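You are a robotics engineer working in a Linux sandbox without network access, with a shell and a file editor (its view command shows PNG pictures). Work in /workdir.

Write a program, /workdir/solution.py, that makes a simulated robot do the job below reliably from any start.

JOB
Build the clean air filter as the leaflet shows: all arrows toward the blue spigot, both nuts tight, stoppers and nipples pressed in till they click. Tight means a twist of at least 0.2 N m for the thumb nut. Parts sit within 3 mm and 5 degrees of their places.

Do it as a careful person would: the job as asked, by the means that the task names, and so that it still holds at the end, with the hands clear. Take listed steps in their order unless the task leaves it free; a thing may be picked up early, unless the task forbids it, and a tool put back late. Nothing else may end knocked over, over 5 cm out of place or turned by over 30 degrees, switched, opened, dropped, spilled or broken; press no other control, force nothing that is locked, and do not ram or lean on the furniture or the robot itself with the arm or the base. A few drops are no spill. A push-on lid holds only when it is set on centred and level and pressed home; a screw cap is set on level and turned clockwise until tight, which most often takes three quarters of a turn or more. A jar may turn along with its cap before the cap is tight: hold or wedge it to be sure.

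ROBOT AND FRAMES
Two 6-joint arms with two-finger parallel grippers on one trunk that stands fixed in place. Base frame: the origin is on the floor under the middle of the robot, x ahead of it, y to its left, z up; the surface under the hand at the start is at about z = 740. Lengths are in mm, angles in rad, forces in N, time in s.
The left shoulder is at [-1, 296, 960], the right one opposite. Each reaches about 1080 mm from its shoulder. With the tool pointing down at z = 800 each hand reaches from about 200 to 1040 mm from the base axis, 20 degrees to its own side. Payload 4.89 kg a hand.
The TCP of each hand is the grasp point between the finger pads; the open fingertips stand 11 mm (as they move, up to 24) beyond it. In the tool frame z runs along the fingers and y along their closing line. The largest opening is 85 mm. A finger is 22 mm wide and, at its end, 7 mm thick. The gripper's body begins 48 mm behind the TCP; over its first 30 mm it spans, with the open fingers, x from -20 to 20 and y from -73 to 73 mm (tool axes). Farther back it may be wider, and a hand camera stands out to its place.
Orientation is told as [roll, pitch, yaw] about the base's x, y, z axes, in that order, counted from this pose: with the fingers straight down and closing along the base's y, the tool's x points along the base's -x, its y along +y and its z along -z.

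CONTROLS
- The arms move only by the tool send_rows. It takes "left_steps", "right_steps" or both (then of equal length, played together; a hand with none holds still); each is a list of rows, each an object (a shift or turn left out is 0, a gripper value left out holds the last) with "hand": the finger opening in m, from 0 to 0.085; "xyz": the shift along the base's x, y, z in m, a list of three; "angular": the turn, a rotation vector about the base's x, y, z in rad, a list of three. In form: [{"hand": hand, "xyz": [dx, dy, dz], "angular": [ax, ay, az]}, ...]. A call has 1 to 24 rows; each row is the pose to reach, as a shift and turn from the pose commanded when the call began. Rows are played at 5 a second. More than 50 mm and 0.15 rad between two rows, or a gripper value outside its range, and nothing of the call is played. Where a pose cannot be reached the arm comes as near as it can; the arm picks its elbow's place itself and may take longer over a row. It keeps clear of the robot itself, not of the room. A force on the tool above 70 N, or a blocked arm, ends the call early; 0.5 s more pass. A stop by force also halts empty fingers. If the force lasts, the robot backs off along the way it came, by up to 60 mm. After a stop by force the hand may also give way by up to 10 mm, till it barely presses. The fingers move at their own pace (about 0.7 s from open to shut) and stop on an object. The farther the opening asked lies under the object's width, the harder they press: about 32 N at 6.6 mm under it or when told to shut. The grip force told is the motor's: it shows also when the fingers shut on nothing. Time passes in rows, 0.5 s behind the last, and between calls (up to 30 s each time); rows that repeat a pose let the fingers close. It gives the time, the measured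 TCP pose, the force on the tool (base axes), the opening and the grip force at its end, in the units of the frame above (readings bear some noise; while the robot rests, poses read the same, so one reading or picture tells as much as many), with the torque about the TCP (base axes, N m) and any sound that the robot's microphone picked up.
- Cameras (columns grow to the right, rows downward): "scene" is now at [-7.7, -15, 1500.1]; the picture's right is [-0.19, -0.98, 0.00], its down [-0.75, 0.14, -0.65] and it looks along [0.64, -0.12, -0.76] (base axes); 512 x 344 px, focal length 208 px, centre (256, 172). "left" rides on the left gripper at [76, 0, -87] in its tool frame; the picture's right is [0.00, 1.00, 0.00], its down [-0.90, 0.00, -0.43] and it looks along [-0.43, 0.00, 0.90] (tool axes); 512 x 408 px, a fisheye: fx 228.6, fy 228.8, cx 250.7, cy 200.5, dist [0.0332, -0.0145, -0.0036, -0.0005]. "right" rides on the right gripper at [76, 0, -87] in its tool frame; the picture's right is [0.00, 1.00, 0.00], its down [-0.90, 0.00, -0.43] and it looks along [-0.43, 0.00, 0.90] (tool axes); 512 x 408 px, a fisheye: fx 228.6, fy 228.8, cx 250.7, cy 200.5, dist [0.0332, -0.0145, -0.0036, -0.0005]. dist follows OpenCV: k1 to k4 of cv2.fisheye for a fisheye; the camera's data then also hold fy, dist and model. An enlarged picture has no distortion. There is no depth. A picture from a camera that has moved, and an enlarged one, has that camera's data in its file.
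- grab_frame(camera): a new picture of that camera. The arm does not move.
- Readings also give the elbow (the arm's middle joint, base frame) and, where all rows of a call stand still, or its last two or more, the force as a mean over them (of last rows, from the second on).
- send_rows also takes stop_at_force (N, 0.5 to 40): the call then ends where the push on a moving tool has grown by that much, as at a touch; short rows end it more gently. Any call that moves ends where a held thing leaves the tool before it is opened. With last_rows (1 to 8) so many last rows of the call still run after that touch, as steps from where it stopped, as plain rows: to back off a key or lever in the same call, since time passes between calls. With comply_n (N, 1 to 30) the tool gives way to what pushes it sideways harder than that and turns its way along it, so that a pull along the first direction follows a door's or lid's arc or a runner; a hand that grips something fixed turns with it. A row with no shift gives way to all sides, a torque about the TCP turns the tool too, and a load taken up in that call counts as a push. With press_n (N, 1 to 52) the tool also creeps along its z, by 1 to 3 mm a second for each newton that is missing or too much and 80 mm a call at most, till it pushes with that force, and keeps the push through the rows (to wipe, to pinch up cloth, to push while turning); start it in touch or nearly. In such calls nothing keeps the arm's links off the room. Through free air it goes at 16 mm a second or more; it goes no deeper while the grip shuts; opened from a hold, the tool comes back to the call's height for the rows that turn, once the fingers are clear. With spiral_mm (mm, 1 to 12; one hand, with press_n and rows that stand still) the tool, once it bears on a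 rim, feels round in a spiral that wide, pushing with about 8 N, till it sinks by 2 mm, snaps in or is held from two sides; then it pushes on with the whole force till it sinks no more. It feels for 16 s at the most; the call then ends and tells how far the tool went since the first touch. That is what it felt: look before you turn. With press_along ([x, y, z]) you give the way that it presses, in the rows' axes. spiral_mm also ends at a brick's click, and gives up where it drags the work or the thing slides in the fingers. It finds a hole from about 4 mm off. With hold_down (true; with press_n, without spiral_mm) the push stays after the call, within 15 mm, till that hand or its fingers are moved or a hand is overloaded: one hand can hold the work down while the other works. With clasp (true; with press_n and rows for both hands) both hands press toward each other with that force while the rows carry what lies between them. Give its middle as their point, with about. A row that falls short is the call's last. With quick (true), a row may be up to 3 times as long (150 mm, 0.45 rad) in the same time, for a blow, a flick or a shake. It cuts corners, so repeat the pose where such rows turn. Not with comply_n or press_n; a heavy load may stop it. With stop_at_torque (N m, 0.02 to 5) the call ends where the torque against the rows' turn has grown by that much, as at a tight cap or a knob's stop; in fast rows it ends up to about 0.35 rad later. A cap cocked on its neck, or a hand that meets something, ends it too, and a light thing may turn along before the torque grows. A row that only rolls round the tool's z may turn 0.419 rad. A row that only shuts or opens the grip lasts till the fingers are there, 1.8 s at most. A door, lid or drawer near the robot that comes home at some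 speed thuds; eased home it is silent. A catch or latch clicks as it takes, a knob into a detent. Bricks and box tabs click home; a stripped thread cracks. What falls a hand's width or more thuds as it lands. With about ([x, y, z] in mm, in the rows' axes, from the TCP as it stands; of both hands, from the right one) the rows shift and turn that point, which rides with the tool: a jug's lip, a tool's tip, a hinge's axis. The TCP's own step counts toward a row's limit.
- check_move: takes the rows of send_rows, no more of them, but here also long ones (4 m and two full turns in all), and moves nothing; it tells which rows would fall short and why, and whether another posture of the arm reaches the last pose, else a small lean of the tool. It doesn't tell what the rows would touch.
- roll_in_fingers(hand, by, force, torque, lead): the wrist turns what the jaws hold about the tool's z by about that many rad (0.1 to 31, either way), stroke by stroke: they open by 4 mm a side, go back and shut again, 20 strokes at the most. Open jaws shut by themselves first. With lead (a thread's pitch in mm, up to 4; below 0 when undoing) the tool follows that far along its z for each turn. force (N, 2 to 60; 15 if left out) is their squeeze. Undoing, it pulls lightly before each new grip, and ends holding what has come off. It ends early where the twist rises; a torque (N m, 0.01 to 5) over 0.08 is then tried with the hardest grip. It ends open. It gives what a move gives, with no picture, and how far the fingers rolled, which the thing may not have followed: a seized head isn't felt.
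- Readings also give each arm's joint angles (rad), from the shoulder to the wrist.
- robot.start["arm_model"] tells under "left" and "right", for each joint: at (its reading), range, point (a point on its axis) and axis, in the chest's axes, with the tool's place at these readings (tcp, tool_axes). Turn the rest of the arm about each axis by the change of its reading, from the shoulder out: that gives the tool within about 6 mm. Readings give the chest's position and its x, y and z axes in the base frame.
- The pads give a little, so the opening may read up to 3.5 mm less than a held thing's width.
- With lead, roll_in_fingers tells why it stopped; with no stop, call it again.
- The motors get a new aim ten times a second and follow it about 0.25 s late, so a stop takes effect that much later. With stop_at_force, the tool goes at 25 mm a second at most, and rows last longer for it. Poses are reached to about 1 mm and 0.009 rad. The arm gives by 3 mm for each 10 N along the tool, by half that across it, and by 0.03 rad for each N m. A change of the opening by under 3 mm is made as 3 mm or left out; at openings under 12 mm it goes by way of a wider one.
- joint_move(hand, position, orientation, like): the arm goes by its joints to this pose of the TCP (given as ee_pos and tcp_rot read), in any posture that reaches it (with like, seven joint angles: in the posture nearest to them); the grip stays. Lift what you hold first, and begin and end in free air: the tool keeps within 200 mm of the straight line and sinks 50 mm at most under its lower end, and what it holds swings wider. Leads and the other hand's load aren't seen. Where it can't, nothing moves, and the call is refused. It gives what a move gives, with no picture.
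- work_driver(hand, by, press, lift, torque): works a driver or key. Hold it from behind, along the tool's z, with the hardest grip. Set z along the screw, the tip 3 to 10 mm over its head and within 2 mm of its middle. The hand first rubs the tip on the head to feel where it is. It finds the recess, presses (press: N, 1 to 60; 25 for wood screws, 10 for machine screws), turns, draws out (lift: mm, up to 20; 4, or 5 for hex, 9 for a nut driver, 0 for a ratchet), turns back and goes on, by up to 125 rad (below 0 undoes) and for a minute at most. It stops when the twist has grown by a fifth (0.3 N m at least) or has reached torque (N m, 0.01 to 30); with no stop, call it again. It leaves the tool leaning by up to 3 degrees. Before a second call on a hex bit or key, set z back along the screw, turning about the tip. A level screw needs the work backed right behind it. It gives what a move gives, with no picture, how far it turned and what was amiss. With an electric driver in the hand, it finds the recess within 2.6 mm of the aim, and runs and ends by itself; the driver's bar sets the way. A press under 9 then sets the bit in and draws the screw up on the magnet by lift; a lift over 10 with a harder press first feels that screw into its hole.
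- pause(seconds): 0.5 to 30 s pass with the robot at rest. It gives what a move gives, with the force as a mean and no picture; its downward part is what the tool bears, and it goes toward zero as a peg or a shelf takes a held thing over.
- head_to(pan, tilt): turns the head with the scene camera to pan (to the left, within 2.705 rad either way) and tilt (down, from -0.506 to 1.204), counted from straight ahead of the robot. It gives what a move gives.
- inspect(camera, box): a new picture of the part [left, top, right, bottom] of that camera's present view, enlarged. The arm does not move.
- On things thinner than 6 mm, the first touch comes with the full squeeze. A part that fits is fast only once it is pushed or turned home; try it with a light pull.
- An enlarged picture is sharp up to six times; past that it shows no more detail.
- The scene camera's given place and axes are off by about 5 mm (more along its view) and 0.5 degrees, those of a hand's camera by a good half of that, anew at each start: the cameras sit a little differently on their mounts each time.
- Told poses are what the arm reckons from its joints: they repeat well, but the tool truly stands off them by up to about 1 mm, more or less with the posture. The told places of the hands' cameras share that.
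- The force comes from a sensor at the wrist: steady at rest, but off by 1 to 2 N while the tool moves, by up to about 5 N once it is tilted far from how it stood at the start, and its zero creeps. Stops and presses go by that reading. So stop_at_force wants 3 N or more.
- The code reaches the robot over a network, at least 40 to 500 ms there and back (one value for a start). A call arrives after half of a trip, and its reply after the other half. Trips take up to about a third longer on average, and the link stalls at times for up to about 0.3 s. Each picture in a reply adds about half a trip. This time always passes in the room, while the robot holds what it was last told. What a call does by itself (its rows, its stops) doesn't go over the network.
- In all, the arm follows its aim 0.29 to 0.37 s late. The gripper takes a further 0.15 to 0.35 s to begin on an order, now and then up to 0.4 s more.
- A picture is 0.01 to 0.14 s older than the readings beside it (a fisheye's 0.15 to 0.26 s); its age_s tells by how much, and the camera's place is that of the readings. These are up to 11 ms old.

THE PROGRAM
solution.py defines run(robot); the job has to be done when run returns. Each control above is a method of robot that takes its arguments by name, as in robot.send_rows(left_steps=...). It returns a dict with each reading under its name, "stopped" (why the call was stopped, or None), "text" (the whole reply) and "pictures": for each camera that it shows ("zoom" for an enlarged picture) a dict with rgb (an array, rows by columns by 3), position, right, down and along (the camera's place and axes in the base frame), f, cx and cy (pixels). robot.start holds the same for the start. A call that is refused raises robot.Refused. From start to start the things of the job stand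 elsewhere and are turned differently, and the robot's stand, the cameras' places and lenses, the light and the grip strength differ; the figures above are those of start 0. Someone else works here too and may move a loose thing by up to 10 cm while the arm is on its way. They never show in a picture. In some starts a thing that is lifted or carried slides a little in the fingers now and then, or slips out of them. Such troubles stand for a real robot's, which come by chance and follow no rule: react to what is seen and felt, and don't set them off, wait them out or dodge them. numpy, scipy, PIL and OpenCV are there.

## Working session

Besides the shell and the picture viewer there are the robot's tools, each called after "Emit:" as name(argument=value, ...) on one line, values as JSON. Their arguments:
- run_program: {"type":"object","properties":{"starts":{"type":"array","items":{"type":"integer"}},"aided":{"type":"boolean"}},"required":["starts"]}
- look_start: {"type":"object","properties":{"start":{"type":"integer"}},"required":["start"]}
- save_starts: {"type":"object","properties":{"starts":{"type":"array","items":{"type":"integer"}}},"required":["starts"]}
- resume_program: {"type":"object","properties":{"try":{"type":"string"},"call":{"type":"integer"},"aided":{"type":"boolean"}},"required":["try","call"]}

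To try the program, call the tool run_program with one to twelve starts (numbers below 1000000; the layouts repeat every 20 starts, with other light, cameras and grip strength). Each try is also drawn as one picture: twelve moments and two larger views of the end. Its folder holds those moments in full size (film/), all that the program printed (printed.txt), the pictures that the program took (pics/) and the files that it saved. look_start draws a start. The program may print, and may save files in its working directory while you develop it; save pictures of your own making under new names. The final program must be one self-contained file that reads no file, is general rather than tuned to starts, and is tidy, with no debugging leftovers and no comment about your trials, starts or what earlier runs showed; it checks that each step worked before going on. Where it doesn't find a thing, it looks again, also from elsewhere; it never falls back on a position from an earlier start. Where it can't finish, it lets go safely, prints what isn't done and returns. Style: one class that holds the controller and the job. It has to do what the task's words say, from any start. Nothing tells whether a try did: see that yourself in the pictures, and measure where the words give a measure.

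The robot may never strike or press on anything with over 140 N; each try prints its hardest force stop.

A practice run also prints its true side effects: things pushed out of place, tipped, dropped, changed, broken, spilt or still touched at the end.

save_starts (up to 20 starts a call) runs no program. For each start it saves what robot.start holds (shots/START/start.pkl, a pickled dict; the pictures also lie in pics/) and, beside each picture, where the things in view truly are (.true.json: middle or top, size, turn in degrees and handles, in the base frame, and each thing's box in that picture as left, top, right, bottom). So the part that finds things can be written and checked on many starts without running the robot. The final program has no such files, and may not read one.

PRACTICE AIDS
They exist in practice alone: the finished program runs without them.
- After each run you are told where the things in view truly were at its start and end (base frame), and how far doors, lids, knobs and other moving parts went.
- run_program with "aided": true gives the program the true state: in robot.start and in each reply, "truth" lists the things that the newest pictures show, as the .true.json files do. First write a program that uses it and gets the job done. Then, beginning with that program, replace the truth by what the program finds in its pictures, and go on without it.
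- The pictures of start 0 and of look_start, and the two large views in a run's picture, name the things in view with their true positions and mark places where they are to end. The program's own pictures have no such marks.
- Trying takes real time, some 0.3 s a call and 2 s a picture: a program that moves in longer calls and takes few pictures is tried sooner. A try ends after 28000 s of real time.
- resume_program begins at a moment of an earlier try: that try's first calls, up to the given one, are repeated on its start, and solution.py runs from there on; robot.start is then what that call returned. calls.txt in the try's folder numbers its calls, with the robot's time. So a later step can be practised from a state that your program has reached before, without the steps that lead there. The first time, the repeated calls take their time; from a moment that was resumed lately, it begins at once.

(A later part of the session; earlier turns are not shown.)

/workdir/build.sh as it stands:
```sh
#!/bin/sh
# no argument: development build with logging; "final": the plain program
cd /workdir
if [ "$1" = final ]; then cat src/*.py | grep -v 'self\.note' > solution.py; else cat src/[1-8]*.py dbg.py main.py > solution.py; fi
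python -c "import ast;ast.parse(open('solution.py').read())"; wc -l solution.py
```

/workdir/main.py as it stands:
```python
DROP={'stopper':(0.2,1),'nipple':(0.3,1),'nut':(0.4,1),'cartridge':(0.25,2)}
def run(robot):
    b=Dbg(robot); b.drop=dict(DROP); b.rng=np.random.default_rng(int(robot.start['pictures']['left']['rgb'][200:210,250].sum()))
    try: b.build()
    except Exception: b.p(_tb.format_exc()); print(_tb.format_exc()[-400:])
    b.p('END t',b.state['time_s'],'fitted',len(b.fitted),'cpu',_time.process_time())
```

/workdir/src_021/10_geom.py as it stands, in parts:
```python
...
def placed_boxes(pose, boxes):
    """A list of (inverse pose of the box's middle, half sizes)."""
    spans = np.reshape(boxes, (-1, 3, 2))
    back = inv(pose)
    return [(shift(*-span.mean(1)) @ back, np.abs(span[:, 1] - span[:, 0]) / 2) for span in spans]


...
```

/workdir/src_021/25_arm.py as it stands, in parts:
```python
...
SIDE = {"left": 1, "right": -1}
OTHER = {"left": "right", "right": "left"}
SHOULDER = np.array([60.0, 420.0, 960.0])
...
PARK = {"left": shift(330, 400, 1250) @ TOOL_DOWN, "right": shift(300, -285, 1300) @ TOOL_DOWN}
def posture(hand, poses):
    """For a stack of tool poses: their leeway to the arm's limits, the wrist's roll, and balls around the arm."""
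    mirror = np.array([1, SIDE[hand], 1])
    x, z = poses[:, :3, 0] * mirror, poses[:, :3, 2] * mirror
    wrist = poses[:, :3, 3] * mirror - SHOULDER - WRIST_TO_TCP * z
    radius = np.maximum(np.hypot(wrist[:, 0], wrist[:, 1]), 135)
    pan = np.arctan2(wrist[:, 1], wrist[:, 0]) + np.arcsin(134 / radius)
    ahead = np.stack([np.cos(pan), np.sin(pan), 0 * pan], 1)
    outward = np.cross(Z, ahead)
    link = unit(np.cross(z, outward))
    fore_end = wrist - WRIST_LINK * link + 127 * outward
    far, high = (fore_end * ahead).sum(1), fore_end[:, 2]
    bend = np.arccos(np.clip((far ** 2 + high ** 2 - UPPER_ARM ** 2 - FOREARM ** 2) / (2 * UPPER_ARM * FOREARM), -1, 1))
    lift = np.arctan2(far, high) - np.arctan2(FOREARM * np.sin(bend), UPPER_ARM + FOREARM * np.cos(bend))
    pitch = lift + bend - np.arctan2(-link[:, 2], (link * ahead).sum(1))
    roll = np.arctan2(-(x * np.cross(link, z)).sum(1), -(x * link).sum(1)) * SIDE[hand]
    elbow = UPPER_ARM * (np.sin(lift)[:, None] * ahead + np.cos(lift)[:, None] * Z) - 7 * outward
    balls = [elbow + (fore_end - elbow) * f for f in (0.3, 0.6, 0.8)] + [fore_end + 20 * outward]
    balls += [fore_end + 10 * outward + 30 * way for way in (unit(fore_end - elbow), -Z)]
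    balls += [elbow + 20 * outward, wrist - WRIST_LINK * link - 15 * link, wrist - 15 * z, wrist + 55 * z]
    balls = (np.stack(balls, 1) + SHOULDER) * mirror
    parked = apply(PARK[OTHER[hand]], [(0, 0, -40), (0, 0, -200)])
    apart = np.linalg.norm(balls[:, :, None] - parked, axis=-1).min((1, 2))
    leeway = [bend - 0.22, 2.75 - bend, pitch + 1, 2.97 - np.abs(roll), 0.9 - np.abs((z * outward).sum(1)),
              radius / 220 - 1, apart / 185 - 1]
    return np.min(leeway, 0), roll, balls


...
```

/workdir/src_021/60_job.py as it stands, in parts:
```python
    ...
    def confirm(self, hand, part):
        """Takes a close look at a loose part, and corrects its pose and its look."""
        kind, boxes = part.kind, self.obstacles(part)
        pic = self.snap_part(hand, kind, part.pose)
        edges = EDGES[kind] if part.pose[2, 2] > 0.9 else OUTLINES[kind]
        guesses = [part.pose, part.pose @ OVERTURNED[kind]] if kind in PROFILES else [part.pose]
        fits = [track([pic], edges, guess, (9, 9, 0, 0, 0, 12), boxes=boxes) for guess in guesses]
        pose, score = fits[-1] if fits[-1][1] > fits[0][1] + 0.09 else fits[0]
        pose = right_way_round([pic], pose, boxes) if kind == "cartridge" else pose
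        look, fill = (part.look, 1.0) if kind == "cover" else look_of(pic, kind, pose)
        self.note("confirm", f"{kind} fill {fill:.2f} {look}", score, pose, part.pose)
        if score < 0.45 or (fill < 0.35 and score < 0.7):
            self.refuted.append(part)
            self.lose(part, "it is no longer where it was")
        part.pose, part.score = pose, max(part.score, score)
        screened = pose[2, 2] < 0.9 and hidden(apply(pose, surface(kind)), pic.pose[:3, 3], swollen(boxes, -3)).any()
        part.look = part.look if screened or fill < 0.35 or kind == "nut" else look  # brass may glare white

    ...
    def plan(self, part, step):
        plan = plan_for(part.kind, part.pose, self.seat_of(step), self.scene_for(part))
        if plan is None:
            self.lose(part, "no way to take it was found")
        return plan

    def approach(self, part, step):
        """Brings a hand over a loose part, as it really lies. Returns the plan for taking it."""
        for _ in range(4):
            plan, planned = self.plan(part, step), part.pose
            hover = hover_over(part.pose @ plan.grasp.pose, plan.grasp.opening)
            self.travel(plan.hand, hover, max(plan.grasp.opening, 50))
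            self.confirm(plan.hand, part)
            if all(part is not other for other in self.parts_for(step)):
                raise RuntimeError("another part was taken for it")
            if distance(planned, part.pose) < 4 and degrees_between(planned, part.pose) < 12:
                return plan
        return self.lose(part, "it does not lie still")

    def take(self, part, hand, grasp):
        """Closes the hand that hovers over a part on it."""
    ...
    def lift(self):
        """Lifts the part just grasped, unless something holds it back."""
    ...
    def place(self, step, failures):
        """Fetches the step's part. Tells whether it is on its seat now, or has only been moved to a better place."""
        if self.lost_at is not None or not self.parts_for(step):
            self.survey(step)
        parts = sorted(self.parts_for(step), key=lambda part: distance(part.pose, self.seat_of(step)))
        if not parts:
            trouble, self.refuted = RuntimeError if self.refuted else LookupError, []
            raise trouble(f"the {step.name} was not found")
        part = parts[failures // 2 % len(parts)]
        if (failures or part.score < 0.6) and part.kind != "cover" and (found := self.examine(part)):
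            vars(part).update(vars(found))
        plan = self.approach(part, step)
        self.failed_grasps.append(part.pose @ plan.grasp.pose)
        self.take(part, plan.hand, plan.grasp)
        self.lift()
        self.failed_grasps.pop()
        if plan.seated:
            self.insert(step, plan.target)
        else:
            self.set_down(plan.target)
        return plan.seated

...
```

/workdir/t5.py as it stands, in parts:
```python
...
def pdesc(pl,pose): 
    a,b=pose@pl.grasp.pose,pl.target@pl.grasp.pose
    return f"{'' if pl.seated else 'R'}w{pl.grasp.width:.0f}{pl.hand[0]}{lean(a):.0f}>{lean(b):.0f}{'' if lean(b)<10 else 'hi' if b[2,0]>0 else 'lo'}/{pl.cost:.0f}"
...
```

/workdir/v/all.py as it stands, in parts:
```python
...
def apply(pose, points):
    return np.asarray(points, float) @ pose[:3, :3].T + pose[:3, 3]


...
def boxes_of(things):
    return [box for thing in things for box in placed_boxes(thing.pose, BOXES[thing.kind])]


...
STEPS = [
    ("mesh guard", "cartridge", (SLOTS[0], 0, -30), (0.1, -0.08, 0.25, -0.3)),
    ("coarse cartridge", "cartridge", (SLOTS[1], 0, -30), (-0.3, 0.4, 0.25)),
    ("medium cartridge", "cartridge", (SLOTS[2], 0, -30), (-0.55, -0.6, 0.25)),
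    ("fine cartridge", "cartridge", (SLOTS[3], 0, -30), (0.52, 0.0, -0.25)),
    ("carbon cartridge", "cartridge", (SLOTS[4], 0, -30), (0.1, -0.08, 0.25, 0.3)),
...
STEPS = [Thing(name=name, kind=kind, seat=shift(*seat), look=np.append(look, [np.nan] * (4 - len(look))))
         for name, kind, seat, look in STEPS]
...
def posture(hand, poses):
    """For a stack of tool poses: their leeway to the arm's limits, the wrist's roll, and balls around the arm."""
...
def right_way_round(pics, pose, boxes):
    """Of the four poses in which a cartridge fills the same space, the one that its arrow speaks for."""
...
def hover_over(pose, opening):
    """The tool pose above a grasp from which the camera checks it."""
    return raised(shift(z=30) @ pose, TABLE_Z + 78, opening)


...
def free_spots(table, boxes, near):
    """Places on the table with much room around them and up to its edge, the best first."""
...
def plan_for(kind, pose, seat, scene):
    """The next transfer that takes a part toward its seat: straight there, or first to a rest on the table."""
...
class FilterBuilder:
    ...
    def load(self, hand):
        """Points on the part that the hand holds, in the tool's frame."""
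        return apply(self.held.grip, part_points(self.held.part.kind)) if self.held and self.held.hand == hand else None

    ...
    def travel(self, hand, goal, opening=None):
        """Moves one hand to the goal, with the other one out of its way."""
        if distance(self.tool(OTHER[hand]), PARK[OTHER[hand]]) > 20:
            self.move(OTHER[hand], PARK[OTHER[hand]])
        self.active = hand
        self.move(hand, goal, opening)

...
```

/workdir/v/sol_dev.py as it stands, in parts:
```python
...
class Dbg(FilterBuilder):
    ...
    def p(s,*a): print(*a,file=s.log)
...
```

```bash
cd /workdir; (python t5.py 0 1 2 3 4 5 6 7 8 9 > v/old_a.txt 2>&1 &  sleep 2; python t5.py 10 11 12 13 14 15 16 17 18 19 > v/old_b.txt 2>&1; wait)
python - <<'E'
import re
def sub(f,a,b):
    s=open(f).read(); assert s.count(a)==1,(f,a); open(f,'w').write(s.replace(a,b))
sub('src/25_arm.py','''    parked = apply(PARK[OTHER[hand]], [(0, 0, -40), (0, 0, -200)])
    apart = np.linalg.norm(balls[:, :, None] - parked, axis=-1).min((1, 2))
''','''    other_arm = [*apply(PARK[OTHER[hand]], [(0, 0, -40), (0, 0, -200)]), (SHOULDER + (20, 0, 40)) * (1, -SIDE[hand], 1)]
    apart = np.linalg.norm(balls[:, :, None] - other_arm, axis=-1).min((1, 2))
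''')
sub('src/60_job.py','''        pose = right_way_round([pic], pose, boxes) if kind == "cartridge" else pose
''','''        if kind == "cartridge" and abs(pose[2, 2]) > 0.9:  # one view does not tell for a tilted one
            pose = right_way_round([pic], pose, boxes)
''')
sub('src/60_job.py','''            hover = hover_over(part.pose @ plan.grasp.pose, plan.grasp.opening)
            self.travel(plan.hand, hover, max(plan.grasp.opening, 50))
            self.confirm(plan.hand, part)
''','''            with self.trying(goal := planned @ plan.grasp.pose):
                self.travel(plan.hand, hover_over(goal, plan.grasp.opening), max(plan.grasp.opening, 50))
            self.confirm(plan.hand, part)
''')
sub('src/60_job.py','''        self.failed_grasps.append(part.pose @ plan.grasp.pose)
        self.take(part, plan.hand, plan.grasp)
        self.lift()
        self.failed_grasps.pop()
''','''        with self.trying(part.pose @ plan.grasp.pose):
            self.take(part, plan.hand, plan.grasp)
            self.lift()
''')
sub('src/60_job.py','''    def approach(self, part, step):
''','''    @contextmanager
    def trying(self, grasp):
        """Remembers the grasp as one to shun, unless the block comes to its end."""
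        self.failed_grasps.append(grasp)
        yield
        self.failed_grasps.pop()

    def approach(self, part, step):
''')
E
grep -n "contextlib" src/*.py; awk 'length>120{print FILENAME": "FNR}' src/*.py; cat v/old_a.txt v/old_b.txt | cut -c1-200
```

```text
src/10_geom.py:6:from contextlib import suppress
0 med:Rw55r15>15lo/7+w16r15>15lo/4 sto:w16r40>50hi/10 sto:w16r40>50lo/12 sto:w16r40>50hi/10 red:Rw16r0>0/0+w16r40>50hi/11 blu:w16r40>50hi/10 15s
1 saf:Rw55r30>30hi/8+w16r15>15hi/4 flo:w16l15>15hi/7 sto:Rw16r0>0/2+w16r40>50lo/12 sto:w16r40>50hi/11 sto:w16r40>50hi/11 red:Rw37r0>0/5+w16r40>50hi/11 blu:Rw16l0>0/2+w16r40>50hi/12 16s
2 med:w16r30>30lo/8 saf:w16r40>40lo/9 sto:w16r40>50lo/12 sto:w16r40>50hi/10 sto:Rw16r0>0/0+w16r40>50lo/12 red:Rw16r0>0/1+w16r30>60hi/12 blu:w16r40>50hi/10 16s
3 mes:w16r30>30lo/9 sto:Rw16l0>0/1+w16l30>60hi/11 sto:Rw16l0>0/1+w16l30>60hi/12 sto:w16r30>60hi/12 red:Rw16r0>0/1+w16r40>50hi/10 blu:w16r40>50hi/10 17s
4 mes:Rw55r15>15lo/7+w16r15>15lo/5 car:Rw16r30>30hi/5+w16r15>15hi/4 sto:Rw16r0>0/2+w16r40>50hi/11 sto:w16r30>60lo/13 sto:Rw16r0>0/1+w16r40>50hi/10 red:w16r40>50hi/10 blu:w16r40>50hi/10 17s
5 mes:w16r15>15lo/6 med:w16r30>30hi/8 flo:Rw16l0>0/2+w16r0>0/4 sto:Rw16r0>0/1+w16r40>50hi/10 sto:Rw16r0>0/1+w16r40>50lo/12 sto:Rw16r25>25lo/5+w16r40>50lo/12 red:w16r40>50hi/11 blu:Rw16r0>0/1+w16r30>60
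6 mes:Rw55r30>30lo/10+w16r15>15lo/5 sto:w16r40>50lo/12 sto:w16r40>50hi/10 sto:Rw16r0>0/0+w16r40>50lo/12 red:Rw16r25>25lo/5+w16r40>50hi/11 blu:w16r40>50hi/11 14s
7 saf:Rw16r0>0/0+w16r0>0/2 sto:w16l40>50hi/10 sto:w16l40>50hi/10 sto:w16r40>50hi/12 red:w16r40>50hi/10 blu:Rw37r30>30lo/12+w16r40>50lo/12 8s
8 med:Rw16r30>30lo/6+w16r0>0/2 saf:Rw55r30>30lo/8+w16r0>0/2 sto:Rw16r0>0/2+w16r40>50hi/10 sto:Rw16r0>0/1+w16r40>50hi/11 sto:w16r40>50hi/10 red:Rw37r0>0/5+w16r40>50hi/11 blu:w16r40>50hi/10 21s
9 med:w16r40>40hi/9 sto:w16r40>50hi/11 sto:w16r40>50hi/10 sto:Rw16r0>0/1+w16r40>50hi/11 red:w16r40>50hi/10 blu:Rw16r0>0/1+w16r30>60hi/11 17s
10 sto:w16r30>60hi/11 sto:w16r40>50hi/10 sto:Rw16r25>25lo/5+w16r40>50hi/10 red:Rw16r0>0/1+w16r40>50hi/10 blu:w16r40>50hi/11 14s
11 car:w16r30>30lo/8 sto:w16r30>60hi/11 sto:w16r40>50hi/10 sto:w16r40>50hi/11 red:w16r40>50hi/10 blu:Rw16r20>20hi/3+w16r40>50hi/11 7s
12 mes:w16r30>30lo/9 sto:w16l40>50hi/11 sto:Rw16l25>25lo/5+w16r40>50hi/12 sto:w16r40>50hi/10 red:Rw19r22>22lo/7+w16r40>50lo/12 blu:w16r30>60hi/11 19s
13 mes:Rw55r15>15lo/7+w16r0>0/3 sto:w16r40>50hi/11 sto:w16r40>50hi/10 sto:w16r30>60hi/11 red:Rw16r0>0/0+w16r40>50hi/11 blu:w16r40>50hi/10 8s
14 car:Rw16r40>40lo/8+w16r0>0/2 sto:w16r40>50hi/10 sto:w16l30>60hi/13 sto:Rw16r0>0/2+w16r40>50lo/12 red:w16r40>50lo/12 blu:w16r40>50hi/10 8s
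15 coa:Rw55l30>30lo/10+w16r15>15hi/5 sto:w16r30>60hi/11 sto:Rw16r25>25lo/5+w16r40>50lo/12 sto:Rw16l0>0/2+w16l40>50hi/11 red:w16l30>60hi/11 blu:Rw16l25>25hi/6+w16l40>50hi/11 15s
16 mes:w16r15>15hi/7 thu:Rw26l15>15lo/4+w26l0>0/0 sto:w16l40>50hi/10 sto:Rw16l20>20lo/3+w16l40>50hi/10 sto:w16l40>50hi/10 red:Rw21l22>22lo/9+w16r40>50hi/12 blu:Rw37r15>15hi/10+w16r40>50hi/11 20s
17 sto:w16r40>50hi/10 sto:w16r40>50hi/10 sto:w16r40>50lo/12 red:w16r40>50hi/11 blu:Rw16r0>0/0+w16r40>50lo/12 8s
18 saf:Rw55r30>30lo/10+w16r0>0/2 flo:Rw16l0>0/2+w16r0>0/4 sto:Rw16r15>15lo/4+w16r40>50hi/10 sto:w16r40>50hi/10 sto:w16r40>50hi/10 red:w16l30>60hi/13 blu:w16r40>50hi/12 12s
19 med:w16r15>15lo/6 car:w16r30>30lo/8 sto:Rw16r0>0/0+w16r40>50hi/10 sto:Rw16r0>0/1+w16r40>50hi/11 sto:Rw16r20>20hi/3+w16r40>50hi/10 red:Rw37r0>0/6+w16r40>50hi/10 blu:w16r30>60hi/12 18s
```

```bash
cd /workdir; sed -i 's/from contextlib import suppress/from contextlib import contextmanager, suppress/' src/10_geom.py
python - <<'E'
def sub(f,a,b):
    s=open(f).read(); assert s.count(a)==1,(f,a); open(f,'w').write(s.replace(a,b))
sub('src/60_job.py','''            with self.trying(goal := planned @ plan.grasp.pose):
''','''            goal = planned @ plan.grasp.pose
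            with self.trying(goal):
''')
sub('src/60_job.py','''        """Remembers the grasp as one to shun, unless the block comes to its end."""''','''        """Notes a grasp as one to shun, unless all that is done with it goes well."""''')
E
(python t5.py 0 1 2 3 4 5 6 7 8 9 > v/new_a.txt 2>&1 &  sleep 2; python t5.py 10 11 12 13 14 15 16 17 18 19 > v/new_b.txt 2>&1; wait)
diff <(cat v/old_a.txt v/old_b.txt | sed 's/ [0-9]*s$//') <(cat v/new_a.txt v/new_b.txt| sed 's/ [0-9]*s$//') && echo plans same
cat > t70.py <<'E'
from dev import *
from t5 import pdesc
d=pickle.load(open('runs/024_start2011/p285.pkl','rb'))
things=[Thing(kind=k,pose=v) for k,v in d['fixtures'].items()]+[Thing(**t) for t in d['fitted']]
loose=[Thing(**t) for t in d['loose']]
part=[p for p in loose if p.kind=='stopper'][0]
boxes=boxes_of(things+[p for p in loose if p is not part]); tab=d['fixtures']['table']
room=boxes_of(t for t in things if t.kind in('table','leaflet'))+placed_boxes(tab,[(-350,350,-500,500,0,108)])
sc=Thing(boxes=boxes,room=room,active='left',failed=[],spots=free_spots(tab,boxes,part.pose[:3,3]))
st=STEPS[len(d['fitted'])]; print(st.name)
pl=plan_for('stopper',part.pose,d['fixtures']['housing']@st.seat,sc); print(pdesc(pl,part.pose), posture('left',d['tool'][None])[0])
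E
python t70.py; diff -r src_021 src
```

```text
plans same
stopper
Rw16r0>0/2 [-0.24]
diff -r src_021/10_geom.py src/10_geom.py
6c6
< from contextlib import suppress
---
> from contextlib import contextmanager, suppress
diff -r src_021/25_arm.py src/25_arm.py
35,36c35,36
<     parked = apply(PARK[OTHER[hand]], [(0, 0, -40), (0, 0, -200)])
<     apart = np.linalg.norm(balls[:, :, None] - parked, axis=-1).min((1, 2))
---
>     other_arm = [*apply(PARK[OTHER[hand]], [(0, 0, -40), (0, 0, -200)]), (SHOULDER + (20, 0, 40)) * (1, -SIDE[hand], 1)]
>     apart = np.linalg.norm(balls[:, :, None] - other_arm, axis=-1).min((1, 2))
diff -r src_021/60_job.py src/60_job.py
88c88,89
<         pose = right_way_round([pic], pose, boxes) if kind == "cartridge" else pose
---
>         if kind == "cartridge" and abs(pose[2, 2]) > 0.9:  # one view does not tell for a tilted one
>             pose = right_way_round([pic], pose, boxes)
151a153,159
>     @contextmanager
>     def trying(self, grasp):
>         """Notes a grasp as one to shun, unless all that is done with it goes well."""
>         self.failed_grasps.append(grasp)
>         yield
>         self.failed_grasps.pop()
> 
156,157c164,166
<             hover = hover_over(part.pose @ plan.grasp.pose, plan.grasp.opening)
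<             self.travel(plan.hand, hover, max(plan.grasp.opening, 50))
---
>             goal = planned @ plan.grasp.pose
>             with self.trying(goal):
>                 self.travel(plan.hand, hover_over(goal, plan.grasp.opening), max(plan.grasp.opening, 50))
332,335c341,343
<         self.failed_grasps.append(part.pose @ plan.grasp.pose)
<         self.take(part, plan.hand, plan.grasp)
<         self.lift()
<         self.failed_grasps.pop()
---
>         with self.trying(part.pose @ plan.grasp.pose):
>             self.take(part, plan.hand, plan.grasp)
>             self.lift()
```

```bash
cd /workdir; ./build.sh final; grep -c "self.note" solution.py; cp solution.py final_025.py; rm -rf src_025; cp -r src src_025; python -m pyflakes solution.py 2>/dev/null
```

```text
1901 solution.py
0
```

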